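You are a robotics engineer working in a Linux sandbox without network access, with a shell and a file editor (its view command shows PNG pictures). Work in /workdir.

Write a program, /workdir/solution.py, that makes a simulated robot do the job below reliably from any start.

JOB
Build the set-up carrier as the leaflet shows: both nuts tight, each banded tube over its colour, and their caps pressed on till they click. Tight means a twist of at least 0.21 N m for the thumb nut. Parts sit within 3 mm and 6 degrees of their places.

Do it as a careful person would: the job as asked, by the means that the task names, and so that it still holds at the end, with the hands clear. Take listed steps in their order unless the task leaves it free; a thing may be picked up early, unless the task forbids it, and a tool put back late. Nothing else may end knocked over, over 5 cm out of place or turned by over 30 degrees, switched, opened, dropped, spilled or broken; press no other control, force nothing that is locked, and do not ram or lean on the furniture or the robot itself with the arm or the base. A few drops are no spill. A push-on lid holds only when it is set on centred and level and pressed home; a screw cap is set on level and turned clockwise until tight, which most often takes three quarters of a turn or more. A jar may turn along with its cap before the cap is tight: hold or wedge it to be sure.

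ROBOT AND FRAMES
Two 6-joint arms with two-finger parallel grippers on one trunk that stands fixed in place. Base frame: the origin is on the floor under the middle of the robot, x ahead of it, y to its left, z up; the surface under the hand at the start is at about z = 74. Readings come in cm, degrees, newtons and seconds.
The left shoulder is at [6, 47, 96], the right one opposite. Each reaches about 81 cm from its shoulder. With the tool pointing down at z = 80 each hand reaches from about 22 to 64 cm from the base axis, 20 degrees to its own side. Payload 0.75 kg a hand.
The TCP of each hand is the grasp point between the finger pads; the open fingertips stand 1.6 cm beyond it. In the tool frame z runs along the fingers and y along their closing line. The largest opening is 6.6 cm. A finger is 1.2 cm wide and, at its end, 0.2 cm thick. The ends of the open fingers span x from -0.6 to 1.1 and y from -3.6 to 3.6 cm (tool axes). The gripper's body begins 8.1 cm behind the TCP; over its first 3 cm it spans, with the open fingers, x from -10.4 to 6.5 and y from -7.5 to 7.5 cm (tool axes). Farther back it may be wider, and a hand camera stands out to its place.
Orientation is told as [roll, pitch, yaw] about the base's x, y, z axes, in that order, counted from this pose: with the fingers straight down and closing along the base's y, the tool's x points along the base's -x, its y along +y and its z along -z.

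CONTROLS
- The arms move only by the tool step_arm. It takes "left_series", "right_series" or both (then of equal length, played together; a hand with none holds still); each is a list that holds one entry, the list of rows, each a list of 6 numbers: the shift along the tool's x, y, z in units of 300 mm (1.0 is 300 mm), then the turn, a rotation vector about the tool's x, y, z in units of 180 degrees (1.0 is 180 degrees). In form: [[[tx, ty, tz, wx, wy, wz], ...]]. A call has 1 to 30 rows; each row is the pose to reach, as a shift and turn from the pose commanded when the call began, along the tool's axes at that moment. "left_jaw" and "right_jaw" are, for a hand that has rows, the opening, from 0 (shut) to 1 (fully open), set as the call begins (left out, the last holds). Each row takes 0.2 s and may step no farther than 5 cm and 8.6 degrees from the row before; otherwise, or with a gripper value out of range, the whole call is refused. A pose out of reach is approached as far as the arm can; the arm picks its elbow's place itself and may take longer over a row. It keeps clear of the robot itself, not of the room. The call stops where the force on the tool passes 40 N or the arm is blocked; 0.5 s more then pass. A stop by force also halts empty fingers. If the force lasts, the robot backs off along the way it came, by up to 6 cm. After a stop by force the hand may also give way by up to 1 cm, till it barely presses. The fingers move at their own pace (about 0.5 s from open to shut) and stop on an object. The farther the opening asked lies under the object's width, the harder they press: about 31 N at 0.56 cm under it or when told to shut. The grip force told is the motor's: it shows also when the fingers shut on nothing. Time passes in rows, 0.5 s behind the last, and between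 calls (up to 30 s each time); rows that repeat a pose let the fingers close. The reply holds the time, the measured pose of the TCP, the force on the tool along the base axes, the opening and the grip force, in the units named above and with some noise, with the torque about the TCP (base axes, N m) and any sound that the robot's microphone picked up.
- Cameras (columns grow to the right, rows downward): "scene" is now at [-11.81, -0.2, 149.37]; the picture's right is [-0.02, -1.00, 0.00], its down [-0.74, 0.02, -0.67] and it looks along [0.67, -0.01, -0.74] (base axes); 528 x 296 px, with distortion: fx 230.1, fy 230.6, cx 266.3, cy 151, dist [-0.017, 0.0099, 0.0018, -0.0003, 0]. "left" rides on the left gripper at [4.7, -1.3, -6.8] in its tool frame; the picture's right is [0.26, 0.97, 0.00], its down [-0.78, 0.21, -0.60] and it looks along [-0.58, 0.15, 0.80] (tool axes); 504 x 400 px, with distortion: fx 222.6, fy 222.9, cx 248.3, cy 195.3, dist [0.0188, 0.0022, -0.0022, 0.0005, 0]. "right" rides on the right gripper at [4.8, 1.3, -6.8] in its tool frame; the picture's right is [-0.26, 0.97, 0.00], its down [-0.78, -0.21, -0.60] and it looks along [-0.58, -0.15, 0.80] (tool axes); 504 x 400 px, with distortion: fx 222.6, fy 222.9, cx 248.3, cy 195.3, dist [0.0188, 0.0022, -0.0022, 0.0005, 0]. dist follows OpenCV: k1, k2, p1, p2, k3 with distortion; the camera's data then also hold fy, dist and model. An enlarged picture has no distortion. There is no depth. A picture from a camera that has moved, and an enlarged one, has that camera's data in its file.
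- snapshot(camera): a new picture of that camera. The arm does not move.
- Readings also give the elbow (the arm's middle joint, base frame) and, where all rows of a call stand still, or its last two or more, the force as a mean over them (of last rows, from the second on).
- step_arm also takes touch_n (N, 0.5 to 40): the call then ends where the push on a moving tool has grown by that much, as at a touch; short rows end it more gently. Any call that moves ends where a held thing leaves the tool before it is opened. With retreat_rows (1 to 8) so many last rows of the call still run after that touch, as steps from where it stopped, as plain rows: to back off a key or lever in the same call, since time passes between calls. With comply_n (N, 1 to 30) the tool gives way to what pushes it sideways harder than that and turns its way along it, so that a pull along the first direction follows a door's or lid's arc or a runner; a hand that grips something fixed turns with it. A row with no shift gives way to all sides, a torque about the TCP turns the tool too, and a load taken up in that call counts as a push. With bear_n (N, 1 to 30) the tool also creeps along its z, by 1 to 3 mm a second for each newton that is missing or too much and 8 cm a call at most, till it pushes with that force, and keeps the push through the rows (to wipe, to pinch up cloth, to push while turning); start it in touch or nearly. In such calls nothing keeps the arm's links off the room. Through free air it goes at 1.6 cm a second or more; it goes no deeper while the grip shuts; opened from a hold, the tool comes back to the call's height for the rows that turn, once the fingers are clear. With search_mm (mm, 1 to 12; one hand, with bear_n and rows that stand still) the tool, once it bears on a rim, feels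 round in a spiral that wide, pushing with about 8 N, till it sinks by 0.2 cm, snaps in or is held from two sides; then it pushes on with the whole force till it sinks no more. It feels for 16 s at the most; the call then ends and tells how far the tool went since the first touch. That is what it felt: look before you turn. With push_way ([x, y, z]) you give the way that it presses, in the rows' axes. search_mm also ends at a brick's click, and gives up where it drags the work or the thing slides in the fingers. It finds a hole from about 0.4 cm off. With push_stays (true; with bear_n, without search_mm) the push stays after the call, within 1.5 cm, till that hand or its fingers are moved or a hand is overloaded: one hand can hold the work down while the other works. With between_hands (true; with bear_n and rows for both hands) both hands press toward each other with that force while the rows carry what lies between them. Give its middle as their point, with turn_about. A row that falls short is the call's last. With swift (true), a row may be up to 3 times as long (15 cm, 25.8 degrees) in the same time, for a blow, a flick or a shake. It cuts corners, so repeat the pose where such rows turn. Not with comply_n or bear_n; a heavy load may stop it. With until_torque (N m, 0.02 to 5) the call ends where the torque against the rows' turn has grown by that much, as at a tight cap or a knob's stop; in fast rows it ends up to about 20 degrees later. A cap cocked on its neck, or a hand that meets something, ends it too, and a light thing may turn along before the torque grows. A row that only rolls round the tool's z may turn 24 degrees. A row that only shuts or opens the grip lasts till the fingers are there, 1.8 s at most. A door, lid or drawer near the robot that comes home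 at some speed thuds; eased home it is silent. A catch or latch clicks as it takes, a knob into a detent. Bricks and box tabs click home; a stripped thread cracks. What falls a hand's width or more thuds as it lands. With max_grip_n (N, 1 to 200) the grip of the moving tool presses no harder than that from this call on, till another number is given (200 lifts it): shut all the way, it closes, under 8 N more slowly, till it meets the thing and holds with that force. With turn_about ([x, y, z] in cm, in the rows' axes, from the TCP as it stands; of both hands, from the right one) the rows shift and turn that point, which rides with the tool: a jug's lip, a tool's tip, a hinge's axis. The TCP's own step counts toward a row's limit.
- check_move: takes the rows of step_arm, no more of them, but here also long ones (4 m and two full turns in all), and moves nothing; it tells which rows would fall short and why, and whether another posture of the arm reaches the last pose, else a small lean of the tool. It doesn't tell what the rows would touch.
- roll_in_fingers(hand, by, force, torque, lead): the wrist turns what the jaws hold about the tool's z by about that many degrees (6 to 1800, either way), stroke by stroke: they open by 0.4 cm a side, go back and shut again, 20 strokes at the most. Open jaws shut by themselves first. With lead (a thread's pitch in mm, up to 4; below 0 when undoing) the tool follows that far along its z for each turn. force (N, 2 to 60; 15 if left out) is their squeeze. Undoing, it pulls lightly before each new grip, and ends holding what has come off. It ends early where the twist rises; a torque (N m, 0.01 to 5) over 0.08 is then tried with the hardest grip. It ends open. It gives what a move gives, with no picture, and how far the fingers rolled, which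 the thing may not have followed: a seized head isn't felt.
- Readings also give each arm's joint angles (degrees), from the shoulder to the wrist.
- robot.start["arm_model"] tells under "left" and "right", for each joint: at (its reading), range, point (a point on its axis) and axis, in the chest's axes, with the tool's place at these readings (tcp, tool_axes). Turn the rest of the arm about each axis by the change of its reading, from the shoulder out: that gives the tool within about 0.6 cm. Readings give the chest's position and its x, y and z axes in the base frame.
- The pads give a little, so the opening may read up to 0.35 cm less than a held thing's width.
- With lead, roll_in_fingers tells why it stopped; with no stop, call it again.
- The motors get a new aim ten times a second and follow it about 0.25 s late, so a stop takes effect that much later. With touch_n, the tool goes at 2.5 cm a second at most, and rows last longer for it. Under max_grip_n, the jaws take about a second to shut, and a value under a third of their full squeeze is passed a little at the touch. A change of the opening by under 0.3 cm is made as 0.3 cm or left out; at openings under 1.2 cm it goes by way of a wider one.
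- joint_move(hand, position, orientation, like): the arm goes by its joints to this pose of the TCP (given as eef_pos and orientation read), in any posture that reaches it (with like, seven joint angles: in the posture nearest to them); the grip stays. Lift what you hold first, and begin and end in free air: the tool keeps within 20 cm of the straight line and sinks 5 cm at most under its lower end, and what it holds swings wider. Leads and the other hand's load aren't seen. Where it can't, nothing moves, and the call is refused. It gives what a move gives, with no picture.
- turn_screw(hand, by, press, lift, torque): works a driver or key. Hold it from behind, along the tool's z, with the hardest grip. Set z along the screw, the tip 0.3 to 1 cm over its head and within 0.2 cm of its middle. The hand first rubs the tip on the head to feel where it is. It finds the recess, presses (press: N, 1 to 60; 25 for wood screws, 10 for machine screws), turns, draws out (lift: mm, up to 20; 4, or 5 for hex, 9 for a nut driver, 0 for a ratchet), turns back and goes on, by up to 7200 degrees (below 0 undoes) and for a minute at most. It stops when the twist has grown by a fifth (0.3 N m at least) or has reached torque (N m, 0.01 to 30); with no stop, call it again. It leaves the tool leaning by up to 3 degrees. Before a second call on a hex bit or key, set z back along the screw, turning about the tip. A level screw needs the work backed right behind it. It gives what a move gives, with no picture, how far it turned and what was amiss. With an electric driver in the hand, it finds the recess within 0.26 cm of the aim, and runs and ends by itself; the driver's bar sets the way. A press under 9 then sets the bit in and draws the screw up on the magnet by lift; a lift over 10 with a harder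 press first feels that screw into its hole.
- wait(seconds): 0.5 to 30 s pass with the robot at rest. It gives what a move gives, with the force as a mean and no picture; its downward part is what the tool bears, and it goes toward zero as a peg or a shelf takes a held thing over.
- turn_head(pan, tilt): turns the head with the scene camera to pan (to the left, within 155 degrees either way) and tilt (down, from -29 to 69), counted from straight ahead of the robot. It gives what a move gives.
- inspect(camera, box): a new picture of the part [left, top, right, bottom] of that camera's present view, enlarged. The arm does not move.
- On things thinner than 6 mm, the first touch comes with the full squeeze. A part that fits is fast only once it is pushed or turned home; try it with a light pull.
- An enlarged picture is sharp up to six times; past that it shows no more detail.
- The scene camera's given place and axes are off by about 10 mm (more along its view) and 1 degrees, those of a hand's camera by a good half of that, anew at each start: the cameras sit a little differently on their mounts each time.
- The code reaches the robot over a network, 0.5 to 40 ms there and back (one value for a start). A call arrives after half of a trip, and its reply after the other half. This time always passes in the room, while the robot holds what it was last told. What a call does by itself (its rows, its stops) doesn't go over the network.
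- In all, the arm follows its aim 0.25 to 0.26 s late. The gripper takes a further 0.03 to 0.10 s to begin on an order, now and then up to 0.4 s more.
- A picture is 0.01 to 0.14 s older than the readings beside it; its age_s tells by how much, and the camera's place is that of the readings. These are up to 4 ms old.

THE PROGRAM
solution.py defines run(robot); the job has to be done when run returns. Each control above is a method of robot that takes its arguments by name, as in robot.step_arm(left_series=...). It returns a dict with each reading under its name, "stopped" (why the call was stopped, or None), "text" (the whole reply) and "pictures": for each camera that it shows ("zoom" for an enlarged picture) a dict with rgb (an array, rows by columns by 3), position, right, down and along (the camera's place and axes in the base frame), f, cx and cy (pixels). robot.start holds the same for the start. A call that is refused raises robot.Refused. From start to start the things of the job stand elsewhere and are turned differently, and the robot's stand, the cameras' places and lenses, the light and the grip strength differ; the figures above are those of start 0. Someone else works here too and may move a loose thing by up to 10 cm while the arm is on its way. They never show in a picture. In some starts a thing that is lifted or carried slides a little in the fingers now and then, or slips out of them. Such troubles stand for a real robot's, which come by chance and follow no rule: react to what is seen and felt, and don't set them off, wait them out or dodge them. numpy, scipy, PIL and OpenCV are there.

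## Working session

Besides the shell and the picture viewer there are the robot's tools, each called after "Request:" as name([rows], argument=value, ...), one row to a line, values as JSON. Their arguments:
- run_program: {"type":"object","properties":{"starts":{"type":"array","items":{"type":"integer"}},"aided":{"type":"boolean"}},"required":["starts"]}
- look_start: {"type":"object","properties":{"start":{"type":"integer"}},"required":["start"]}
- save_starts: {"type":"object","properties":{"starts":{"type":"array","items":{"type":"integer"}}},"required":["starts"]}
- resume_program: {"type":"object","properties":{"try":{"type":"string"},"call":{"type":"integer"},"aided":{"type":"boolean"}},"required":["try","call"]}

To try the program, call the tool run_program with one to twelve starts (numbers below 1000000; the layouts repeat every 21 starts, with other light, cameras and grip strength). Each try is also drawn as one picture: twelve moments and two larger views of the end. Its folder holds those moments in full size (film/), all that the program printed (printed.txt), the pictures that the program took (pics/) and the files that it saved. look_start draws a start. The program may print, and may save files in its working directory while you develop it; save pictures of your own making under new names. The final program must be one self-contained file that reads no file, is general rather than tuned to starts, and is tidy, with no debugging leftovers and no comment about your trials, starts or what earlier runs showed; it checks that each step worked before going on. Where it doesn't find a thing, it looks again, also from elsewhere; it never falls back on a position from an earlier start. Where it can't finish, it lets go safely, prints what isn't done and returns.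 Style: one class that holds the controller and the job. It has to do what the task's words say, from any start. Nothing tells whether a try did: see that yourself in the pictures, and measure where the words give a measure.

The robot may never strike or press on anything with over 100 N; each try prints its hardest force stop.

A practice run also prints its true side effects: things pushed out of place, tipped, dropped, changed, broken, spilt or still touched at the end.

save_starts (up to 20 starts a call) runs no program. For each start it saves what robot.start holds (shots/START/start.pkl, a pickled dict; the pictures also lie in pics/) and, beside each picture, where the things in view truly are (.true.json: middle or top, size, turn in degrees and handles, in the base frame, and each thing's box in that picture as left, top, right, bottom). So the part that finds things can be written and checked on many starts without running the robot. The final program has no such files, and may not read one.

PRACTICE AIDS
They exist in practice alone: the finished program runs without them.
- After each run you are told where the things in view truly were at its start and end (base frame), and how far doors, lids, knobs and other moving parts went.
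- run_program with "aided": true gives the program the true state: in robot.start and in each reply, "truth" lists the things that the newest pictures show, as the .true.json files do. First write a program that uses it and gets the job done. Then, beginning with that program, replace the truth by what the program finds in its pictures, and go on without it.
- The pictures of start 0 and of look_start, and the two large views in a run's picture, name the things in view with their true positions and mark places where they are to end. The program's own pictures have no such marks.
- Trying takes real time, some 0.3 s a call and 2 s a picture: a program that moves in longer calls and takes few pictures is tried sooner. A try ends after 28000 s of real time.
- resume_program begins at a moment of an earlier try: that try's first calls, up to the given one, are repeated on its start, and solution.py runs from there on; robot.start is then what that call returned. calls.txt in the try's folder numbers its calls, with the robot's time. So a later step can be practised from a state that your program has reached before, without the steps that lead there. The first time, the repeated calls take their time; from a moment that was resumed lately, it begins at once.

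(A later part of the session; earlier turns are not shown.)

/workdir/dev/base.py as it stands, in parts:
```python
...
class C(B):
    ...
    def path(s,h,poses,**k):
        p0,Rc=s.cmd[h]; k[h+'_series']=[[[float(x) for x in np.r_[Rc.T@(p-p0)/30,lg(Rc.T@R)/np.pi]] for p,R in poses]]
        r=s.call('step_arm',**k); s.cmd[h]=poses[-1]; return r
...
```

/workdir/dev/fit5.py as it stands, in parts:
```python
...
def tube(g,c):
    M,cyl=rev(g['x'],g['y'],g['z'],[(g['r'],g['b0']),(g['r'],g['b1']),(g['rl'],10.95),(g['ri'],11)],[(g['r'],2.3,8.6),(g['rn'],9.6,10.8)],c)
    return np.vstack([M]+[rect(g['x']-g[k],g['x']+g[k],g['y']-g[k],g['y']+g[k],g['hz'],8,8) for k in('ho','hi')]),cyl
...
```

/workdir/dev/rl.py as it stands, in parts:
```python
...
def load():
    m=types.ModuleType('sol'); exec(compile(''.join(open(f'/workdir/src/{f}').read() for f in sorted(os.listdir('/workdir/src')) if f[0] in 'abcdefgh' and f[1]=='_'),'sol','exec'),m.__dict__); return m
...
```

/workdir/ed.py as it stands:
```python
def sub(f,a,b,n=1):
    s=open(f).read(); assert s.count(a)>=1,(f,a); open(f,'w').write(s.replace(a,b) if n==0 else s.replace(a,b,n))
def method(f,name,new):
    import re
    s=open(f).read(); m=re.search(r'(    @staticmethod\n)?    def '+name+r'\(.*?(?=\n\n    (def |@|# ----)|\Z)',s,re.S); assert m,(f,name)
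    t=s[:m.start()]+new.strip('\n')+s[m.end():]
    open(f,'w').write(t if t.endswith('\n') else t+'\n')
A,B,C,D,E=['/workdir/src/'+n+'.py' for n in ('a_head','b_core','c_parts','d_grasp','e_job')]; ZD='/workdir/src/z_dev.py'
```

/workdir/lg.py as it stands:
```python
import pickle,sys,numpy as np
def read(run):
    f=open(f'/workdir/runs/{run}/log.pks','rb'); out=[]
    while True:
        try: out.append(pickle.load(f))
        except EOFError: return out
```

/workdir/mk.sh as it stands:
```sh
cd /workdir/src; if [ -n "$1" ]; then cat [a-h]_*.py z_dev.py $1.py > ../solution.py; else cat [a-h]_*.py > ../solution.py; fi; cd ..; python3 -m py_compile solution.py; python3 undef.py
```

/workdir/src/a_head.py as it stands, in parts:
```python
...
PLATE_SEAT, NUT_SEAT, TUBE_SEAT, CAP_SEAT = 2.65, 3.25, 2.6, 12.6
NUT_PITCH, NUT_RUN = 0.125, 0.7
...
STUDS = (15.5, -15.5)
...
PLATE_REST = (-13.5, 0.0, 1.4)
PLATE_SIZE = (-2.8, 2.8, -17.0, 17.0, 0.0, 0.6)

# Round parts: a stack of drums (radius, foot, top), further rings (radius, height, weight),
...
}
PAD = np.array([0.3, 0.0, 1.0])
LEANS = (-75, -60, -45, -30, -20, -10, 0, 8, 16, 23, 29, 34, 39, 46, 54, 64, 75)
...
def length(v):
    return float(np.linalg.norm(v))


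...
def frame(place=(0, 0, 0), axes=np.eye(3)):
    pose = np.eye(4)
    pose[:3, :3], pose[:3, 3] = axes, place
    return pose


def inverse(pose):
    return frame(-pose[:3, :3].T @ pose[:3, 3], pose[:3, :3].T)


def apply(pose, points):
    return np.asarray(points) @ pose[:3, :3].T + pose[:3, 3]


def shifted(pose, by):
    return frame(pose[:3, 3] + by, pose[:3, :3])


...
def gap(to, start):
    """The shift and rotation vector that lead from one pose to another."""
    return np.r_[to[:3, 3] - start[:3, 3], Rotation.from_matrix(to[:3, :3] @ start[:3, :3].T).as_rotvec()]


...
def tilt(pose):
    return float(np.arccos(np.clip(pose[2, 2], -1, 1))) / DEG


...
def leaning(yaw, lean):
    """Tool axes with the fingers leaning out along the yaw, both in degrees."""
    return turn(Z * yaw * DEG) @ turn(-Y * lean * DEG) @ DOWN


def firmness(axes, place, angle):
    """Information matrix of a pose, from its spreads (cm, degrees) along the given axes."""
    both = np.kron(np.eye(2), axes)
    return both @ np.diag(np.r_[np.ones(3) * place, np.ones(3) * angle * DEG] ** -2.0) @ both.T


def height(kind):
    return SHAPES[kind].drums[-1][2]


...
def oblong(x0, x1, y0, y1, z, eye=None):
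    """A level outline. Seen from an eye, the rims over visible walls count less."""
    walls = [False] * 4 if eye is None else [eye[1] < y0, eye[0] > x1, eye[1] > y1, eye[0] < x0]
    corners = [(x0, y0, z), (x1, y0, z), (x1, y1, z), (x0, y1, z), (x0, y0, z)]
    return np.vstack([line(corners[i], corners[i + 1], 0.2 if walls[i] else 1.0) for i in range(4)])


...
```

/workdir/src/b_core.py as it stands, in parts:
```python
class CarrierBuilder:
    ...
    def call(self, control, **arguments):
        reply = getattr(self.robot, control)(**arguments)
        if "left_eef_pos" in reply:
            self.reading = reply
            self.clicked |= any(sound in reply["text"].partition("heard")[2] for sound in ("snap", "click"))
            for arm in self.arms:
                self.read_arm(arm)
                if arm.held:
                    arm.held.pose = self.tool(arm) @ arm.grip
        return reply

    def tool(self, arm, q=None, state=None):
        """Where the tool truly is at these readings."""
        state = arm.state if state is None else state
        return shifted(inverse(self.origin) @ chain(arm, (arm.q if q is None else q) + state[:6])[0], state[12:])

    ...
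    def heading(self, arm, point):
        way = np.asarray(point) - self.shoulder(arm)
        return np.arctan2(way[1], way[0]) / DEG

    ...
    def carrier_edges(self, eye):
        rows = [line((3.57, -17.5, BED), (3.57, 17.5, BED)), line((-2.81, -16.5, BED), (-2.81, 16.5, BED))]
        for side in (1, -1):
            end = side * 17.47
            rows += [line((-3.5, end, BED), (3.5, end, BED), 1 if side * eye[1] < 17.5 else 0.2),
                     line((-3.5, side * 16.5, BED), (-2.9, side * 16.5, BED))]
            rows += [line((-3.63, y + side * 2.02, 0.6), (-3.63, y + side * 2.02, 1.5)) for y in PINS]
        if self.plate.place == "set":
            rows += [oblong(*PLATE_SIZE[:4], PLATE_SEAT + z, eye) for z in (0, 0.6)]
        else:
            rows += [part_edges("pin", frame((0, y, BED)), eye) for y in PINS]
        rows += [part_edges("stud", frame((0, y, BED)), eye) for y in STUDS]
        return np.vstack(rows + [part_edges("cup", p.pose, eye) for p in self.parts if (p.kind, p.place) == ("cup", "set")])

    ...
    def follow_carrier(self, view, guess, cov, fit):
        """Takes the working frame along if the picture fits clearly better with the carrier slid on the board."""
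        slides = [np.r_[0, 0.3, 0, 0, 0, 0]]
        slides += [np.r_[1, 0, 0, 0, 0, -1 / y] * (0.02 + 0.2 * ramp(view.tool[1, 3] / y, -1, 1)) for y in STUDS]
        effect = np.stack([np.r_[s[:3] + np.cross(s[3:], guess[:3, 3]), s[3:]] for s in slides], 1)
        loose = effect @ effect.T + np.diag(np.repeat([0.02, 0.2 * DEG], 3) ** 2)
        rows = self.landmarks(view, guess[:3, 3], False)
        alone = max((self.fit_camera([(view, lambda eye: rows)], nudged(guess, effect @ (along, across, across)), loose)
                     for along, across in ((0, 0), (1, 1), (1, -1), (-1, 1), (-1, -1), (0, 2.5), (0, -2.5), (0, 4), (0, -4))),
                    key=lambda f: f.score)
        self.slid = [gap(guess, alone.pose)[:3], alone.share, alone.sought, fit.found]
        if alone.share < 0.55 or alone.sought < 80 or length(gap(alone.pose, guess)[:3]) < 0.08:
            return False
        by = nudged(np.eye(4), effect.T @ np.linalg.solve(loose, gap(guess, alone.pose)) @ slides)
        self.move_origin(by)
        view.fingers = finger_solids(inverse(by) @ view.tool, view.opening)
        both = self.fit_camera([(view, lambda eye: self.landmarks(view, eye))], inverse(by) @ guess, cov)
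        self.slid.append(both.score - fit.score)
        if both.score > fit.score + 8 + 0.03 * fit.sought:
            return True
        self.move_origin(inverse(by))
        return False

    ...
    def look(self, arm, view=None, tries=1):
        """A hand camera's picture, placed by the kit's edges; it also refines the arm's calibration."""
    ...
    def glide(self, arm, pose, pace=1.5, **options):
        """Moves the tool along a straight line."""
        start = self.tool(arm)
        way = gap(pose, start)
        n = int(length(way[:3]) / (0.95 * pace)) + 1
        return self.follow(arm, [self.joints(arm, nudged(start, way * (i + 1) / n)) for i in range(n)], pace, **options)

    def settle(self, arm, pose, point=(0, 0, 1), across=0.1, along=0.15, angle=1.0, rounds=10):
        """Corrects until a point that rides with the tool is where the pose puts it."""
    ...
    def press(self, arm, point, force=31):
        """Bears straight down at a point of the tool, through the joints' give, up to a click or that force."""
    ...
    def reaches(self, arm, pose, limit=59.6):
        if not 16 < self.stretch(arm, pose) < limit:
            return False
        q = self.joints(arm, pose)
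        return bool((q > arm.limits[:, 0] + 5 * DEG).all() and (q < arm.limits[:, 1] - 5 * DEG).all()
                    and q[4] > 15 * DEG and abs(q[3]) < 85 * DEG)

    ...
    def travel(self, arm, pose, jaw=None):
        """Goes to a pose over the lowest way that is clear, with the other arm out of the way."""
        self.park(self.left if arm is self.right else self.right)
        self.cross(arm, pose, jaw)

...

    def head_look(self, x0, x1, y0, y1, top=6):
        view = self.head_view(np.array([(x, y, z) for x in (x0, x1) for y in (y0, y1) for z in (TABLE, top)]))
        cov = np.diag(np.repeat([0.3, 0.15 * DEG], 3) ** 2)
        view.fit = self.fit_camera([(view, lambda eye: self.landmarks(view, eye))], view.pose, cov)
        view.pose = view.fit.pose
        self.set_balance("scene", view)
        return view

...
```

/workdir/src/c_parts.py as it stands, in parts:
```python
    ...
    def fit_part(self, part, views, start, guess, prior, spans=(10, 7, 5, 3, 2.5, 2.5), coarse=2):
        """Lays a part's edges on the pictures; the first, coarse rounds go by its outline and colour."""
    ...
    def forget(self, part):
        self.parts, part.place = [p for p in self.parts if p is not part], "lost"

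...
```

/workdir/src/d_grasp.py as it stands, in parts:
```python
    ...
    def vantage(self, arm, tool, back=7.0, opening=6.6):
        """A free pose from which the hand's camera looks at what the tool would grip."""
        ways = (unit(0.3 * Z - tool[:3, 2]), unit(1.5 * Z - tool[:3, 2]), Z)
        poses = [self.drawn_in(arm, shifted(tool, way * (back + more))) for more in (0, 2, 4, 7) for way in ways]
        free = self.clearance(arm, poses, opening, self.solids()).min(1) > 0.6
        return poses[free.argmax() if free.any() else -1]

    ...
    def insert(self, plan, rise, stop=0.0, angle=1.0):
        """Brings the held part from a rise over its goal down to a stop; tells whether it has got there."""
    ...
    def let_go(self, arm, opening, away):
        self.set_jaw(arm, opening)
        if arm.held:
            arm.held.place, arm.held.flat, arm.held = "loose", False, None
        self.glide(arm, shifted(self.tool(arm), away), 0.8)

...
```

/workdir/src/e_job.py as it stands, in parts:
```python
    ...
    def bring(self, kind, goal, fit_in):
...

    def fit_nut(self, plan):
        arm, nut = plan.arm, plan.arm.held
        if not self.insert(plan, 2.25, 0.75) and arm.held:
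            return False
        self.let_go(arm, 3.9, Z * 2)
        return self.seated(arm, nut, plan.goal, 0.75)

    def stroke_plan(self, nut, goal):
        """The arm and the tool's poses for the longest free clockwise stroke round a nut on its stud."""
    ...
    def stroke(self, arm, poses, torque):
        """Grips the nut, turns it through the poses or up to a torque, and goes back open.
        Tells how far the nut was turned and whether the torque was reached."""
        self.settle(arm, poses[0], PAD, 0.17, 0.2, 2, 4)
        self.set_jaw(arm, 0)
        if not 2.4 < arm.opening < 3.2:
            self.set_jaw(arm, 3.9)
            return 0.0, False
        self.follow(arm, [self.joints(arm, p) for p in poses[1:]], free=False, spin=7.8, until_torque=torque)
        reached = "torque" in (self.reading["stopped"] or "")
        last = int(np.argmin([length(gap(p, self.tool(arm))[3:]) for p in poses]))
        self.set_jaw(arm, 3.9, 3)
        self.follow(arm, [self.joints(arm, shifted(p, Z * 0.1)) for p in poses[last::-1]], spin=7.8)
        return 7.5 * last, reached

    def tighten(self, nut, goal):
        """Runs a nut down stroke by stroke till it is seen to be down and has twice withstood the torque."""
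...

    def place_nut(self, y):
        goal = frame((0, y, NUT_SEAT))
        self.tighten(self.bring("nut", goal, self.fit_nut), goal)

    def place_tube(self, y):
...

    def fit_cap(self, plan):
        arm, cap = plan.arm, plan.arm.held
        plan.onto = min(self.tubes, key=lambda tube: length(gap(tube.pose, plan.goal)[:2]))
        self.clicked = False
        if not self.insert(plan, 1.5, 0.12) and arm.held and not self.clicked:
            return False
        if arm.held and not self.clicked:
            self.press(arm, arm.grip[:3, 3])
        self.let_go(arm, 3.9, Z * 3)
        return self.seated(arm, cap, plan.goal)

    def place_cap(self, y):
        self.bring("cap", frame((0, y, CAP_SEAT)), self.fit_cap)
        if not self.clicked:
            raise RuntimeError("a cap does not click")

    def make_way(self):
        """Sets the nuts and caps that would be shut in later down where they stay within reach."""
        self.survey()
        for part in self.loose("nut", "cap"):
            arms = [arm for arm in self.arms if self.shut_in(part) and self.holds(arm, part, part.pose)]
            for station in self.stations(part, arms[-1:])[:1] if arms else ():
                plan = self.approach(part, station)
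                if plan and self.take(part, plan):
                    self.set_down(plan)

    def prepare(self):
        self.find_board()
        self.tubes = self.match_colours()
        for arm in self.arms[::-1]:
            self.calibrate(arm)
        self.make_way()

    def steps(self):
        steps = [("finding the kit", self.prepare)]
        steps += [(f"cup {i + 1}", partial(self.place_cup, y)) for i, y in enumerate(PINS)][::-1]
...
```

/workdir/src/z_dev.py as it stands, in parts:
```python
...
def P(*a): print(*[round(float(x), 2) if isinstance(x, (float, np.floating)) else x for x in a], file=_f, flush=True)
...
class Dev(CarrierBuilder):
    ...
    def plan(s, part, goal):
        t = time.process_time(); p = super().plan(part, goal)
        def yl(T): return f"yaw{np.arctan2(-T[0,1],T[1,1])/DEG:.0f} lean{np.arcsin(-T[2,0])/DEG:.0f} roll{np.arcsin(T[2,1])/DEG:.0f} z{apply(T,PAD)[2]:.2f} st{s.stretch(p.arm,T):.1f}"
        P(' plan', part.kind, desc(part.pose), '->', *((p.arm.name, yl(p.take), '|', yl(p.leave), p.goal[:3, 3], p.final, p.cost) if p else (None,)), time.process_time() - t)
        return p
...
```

```bash
cd /workdir && python3 - <<'EOF'
from ed import *
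sub(B,'''            rows += [oblong(*PLATE_SIZE[:4], PLATE_SEAT + z, eye) for z in (0, 0.6)]
''','''            rows += [oblong(*PLATE_SIZE[:4], PLATE_SEAT + z) + PLATE_PLAY * np.eye(8)[7] for z in (0, 0.6)]
''')
sub(A,'''PLATE_SIZE = (-2.8, 2.8, -17.0, 17.0, 0.0, 0.6)
''','''PLATE_SIZE, PLATE_PLAY = (-2.8, 2.8, -17.0, 17.0, 0.0, 0.6), 0.07
''')
sub(B,'length(gap(alone.pose, guess)[:3]) < 0.08','length(gap(alone.pose, guess)[:3]) < 0.1')
EOF
last(){ ls runs/$1/state* | sed 's/.*state//;s/.pkl//' | sort -n | tail -1; }; first(){ ls runs/$1/state* | sed 's/.*state//;s/.pkl//' | sort -n | head -1; }
for s in 105 107 108 111 115 117 118 119; do echo $s; python3 dev/rl.py 020_start$s $(last 020_start$s) | awk '{n=split($0,a,"|"); split(a[2],b,"]"); k=b[1]; gsub(/-0\. /," 0. ",k); gsub(/ /,"",k); if (k!=p) print; p=k}'; done
```

```text
105
160 l 0.83/184 [-8.96 25.57  9.03] | stud [ 0.  15.5] [  0.  -15.5] 0.06s
190 l 0.78/349 [ 0.41 15.47  7.85] [-0.33 -0.1  -0.  ] 0.78 293.76 152.49 121.17 | stud [-0.31 15.45] [ -0.   -15.55] 0.18s
107
182 l 0.72/307 [-20.84  20.27   9.02] | stud [ 0.  15.5] [  0.  -15.5] 0.08s
214 l 0.81/335 [ 0.65 15.34  8.29] [-0.39 -0.04 -0.  ] 0.81 286.26 145.65 126.85 | stud [-0.36 15.53] [  0.01 -15.46] 0.19s
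269 l 0.72/327 [ 0.51 15.62  7.41] [ 0.04 -0.1   0.01] 0.67 263.94 202.31 35.41 | stud [-0.32 15.43] [  0.03 -15.57] 0.13s
108
193 l 0.69/319 [-20.27  16.81   8.92] | stud [ 0.  15.5] [  0.  -15.5] 0.08s
111
161 l 0.74/284 [-18.05  22.68   9.22] | stud [ 0.  15.5] [  0.  -15.5] 0.07s
115
180 l 0.84/171 [-8.16 23.18  9.26] | stud [ 0.  15.5] [  0.  -15.5] 0.06s
117
175 l 0.88/91 [-2.05 31.59  9.16] | stud [ 0.  15.5] [  0.  -15.5] 0.04s
118
160 l 0.86/185 [-23.49   3.93   8.38] | stud [ 0.  15.5] [  0.  -15.5] 0.03s
191 l 0.72/378 [-0.12 15.63  7.15] [ 0.05 -0.1   0.01] 0.71 314.74 252.63 19.51 | stud [ 0.06 15.42] [ -0.   -15.58] 0.14s
119
163 l 0.82/405 [-15.81  21.71   8.99] | stud [ 0.  15.5] [  0.  -15.5] 0.08s
```

```bash
cd /workdir && python3 - <<'EOF'
from ed import *
sub(B,'length(gap(alone.pose, guess)[:3]) < 0.1:','length(gap(alone.pose, guess)[:3]) < 0.14:')
sub(B,'''        if "left_eef_pos" in reply:
            self.reading = reply
            self.clicked |= any(sound in reply["text"].partition("heard")[2] for sound in ("snap", "click"))
''','''        self.clicked |= any(sound in reply["text"].partition("heard")[2] for sound in ("snap", "click"))
        if "left_eef_pos" in reply:
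            self.reading = reply
''')
method(D,'seated','''
    def seated(self, arm, part, goal):
        """Looks whether a part that has been let go sits at its goal."""
        for back in (3, 2):
            self.travel(arm, self.vantage(arm, self.tool(arm), back), 6.6)
            fit = self.fit_part(part, [self.look(arm)], goal, goal, firmness(np.eye(3), (0.3, 0.3, 0.15), 3))
            miss = gap(fit.pose, goal)
            part.pose, arm.fit = fit.pose, fit
            if fit.share > 0.5 and length(miss[:2]) < 0.3 and abs(miss[2]) < 0.3 and tilt(fit.pose) < 5:
                self.forget(part)
                part.place, part.pose = "set", goal
                self.parts.append(part)
                return True
        return False
''')
method(E,'fit_nut','''
    def fit_nut(self, plan):
        arm, nut = plan.arm, plan.arm.held
        if not self.insert(plan, 1.55, 0.05) and arm.held:
            return False
        self.let_go(arm, 3.9, Z * 2)
        return self.seated(arm, nut, plan.goal)
''')
method(E,'place_nut','''
    def place_nut(self, y):
        self.tighten(self.bring("nut", frame((0, y, NUT_SEAT + NUT_RUN)), self.fit_nut), frame((0, y, NUT_SEAT)))
''')
sub(E,'''reached = "torque" in (self.reading["stopped"] or "")''','''reached = any(w in (self.reading["stopped"] or "") for w in ("torque", "twist", "asked"))''')
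method(E,'fit_cap','''
    def fit_cap(self, plan):
        arm, cap = plan.arm, plan.arm.held
        plan.onto = min(self.tubes, key=lambda tube: length(gap(tube.pose, plan.goal)[:2]))
        self.clicked = False
        if not self.insert(plan, 1.5, 0.12) and arm.held and not self.clicked:
            return False
        if arm.held and not self.clicked:
            self.press(arm, arm.grip[:3, 3])
        self.let_go(arm, 3.9, Z * 3)
        for _ in range(3):
            if not self.seated(arm, cap, plan.goal, plan.onto) and not self.clicked:
                return False
            if self.clicked:
                cap.place = "set"
                return True
            self.push_home(arm, cap)
        cap.place = "loose"
        return False

    def push_home(self, arm, cap):
        """Presses a cap that sits on its tube with the shut fingertips."""
        top = apply(cap.pose, Z * height("cap"))
        for lean in range(4, 50, 3):
            axes = leaning(self.heading(arm, top), lean)
            pose = frame(top - axes @ TIP, axes)
            if self.reaches(arm, shifted(pose, Z), 58.5):
                self.travel(arm, shifted(pose, Z * 2), 0.0)
                self.look(arm)
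                self.settle(arm, shifted(pose, Z * 0.5), TIP)
                self.settle(arm, shifted(pose, Z * 0.1), TIP, rounds=4)
                self.press(arm, TIP)
                self.glide(arm, shifted(self.tool(arm), Z * 3))
                return
''')
sub(A,'PAD = np.array([0.3, 0.0, 1.0])','PAD, TIP = np.array([0.3, 0.0, 1.0]), np.array([0.85, 0.0, 1.46])')
sub(D,'''    def seated(self, arm, part, goal):
        """Looks whether a part that has been let go sits at its goal."""
        for back in (3, 2):
            self.travel(arm, self.vantage(arm, self.tool(arm), back), 6.6)
            fit = self.fit_part(part, [self.look(arm)], goal, goal, firmness(np.eye(3), (0.3, 0.3, 0.15), 3))
            miss = gap(fit.pose, goal)
            part.pose, arm.fit = fit.pose, fit
            if fit.share > 0.5 and length(miss[:2]) < 0.3 and abs(miss[2]) < 0.3 and tilt(fit.pose) < 5:
                self.forget(part)
                part.place, part.pose = "set", goal
''','''    def seated(self, arm, part, goal, sways=False):
        """Looks whether a part that has been let go sits at its goal; a cap sways with its tube."""
        for back in (3, 2):
            self.travel(arm, self.vantage(arm, self.tool(arm), back), 6.6)
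            fit = self.fit_part(part, [self.look(arm)], goal, goal, firmness(np.eye(3), (0.3, 0.3, 0.15), 3))
            miss = gap(fit.pose, goal)
            part.pose, arm.fit = fit.pose, fit
            if fit.share > 0.5 and length(miss[:2]) < 0.3 + 0.6 * sways and abs(miss[2]) < 0.3 and tilt(fit.pose) < 6:
                self.forget(part)
                part.place, part.pose = "set", fit.pose if sways else goal
''')
sub(E,'self.seated(arm, cap, plan.goal, plan.onto)','self.seated(arm, cap, plan.goal, True)')
sub(ZD,'''    def head_look(s''','''    def follow_carrier(s, *a):
        r = super().follow_carrier(*a)
        if r: P('  SLID', s.n, *[np.round(x, 2) for x in s.slid], [apply(inverse(s.board), (0, y, 0))[:2] for y in STUDS], [(t['centre'], t['yaw']) for t in getattr(s, 'truth', []) if t['name'] == 'set-up carrier'])
        return r
    def push_home(s, *a):
        P('  PUSH HOME', s.n); return super().push_home(*a)
    def head_look(s''')
EOF
sh mk.sh x9; python3 - <<'EOF'
import sys; sys.path.insert(0,'dev')
from rl import *
S=load(); np=S.np
ax=S.leaning(0,30); print(ax@(0.85,0,1.46), ax@(-0.13,0,1.43))
EOF
```

```text
[-0.00612159  0.         -1.68939709] [ 0.8275833   0.         -1.17341633]
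```

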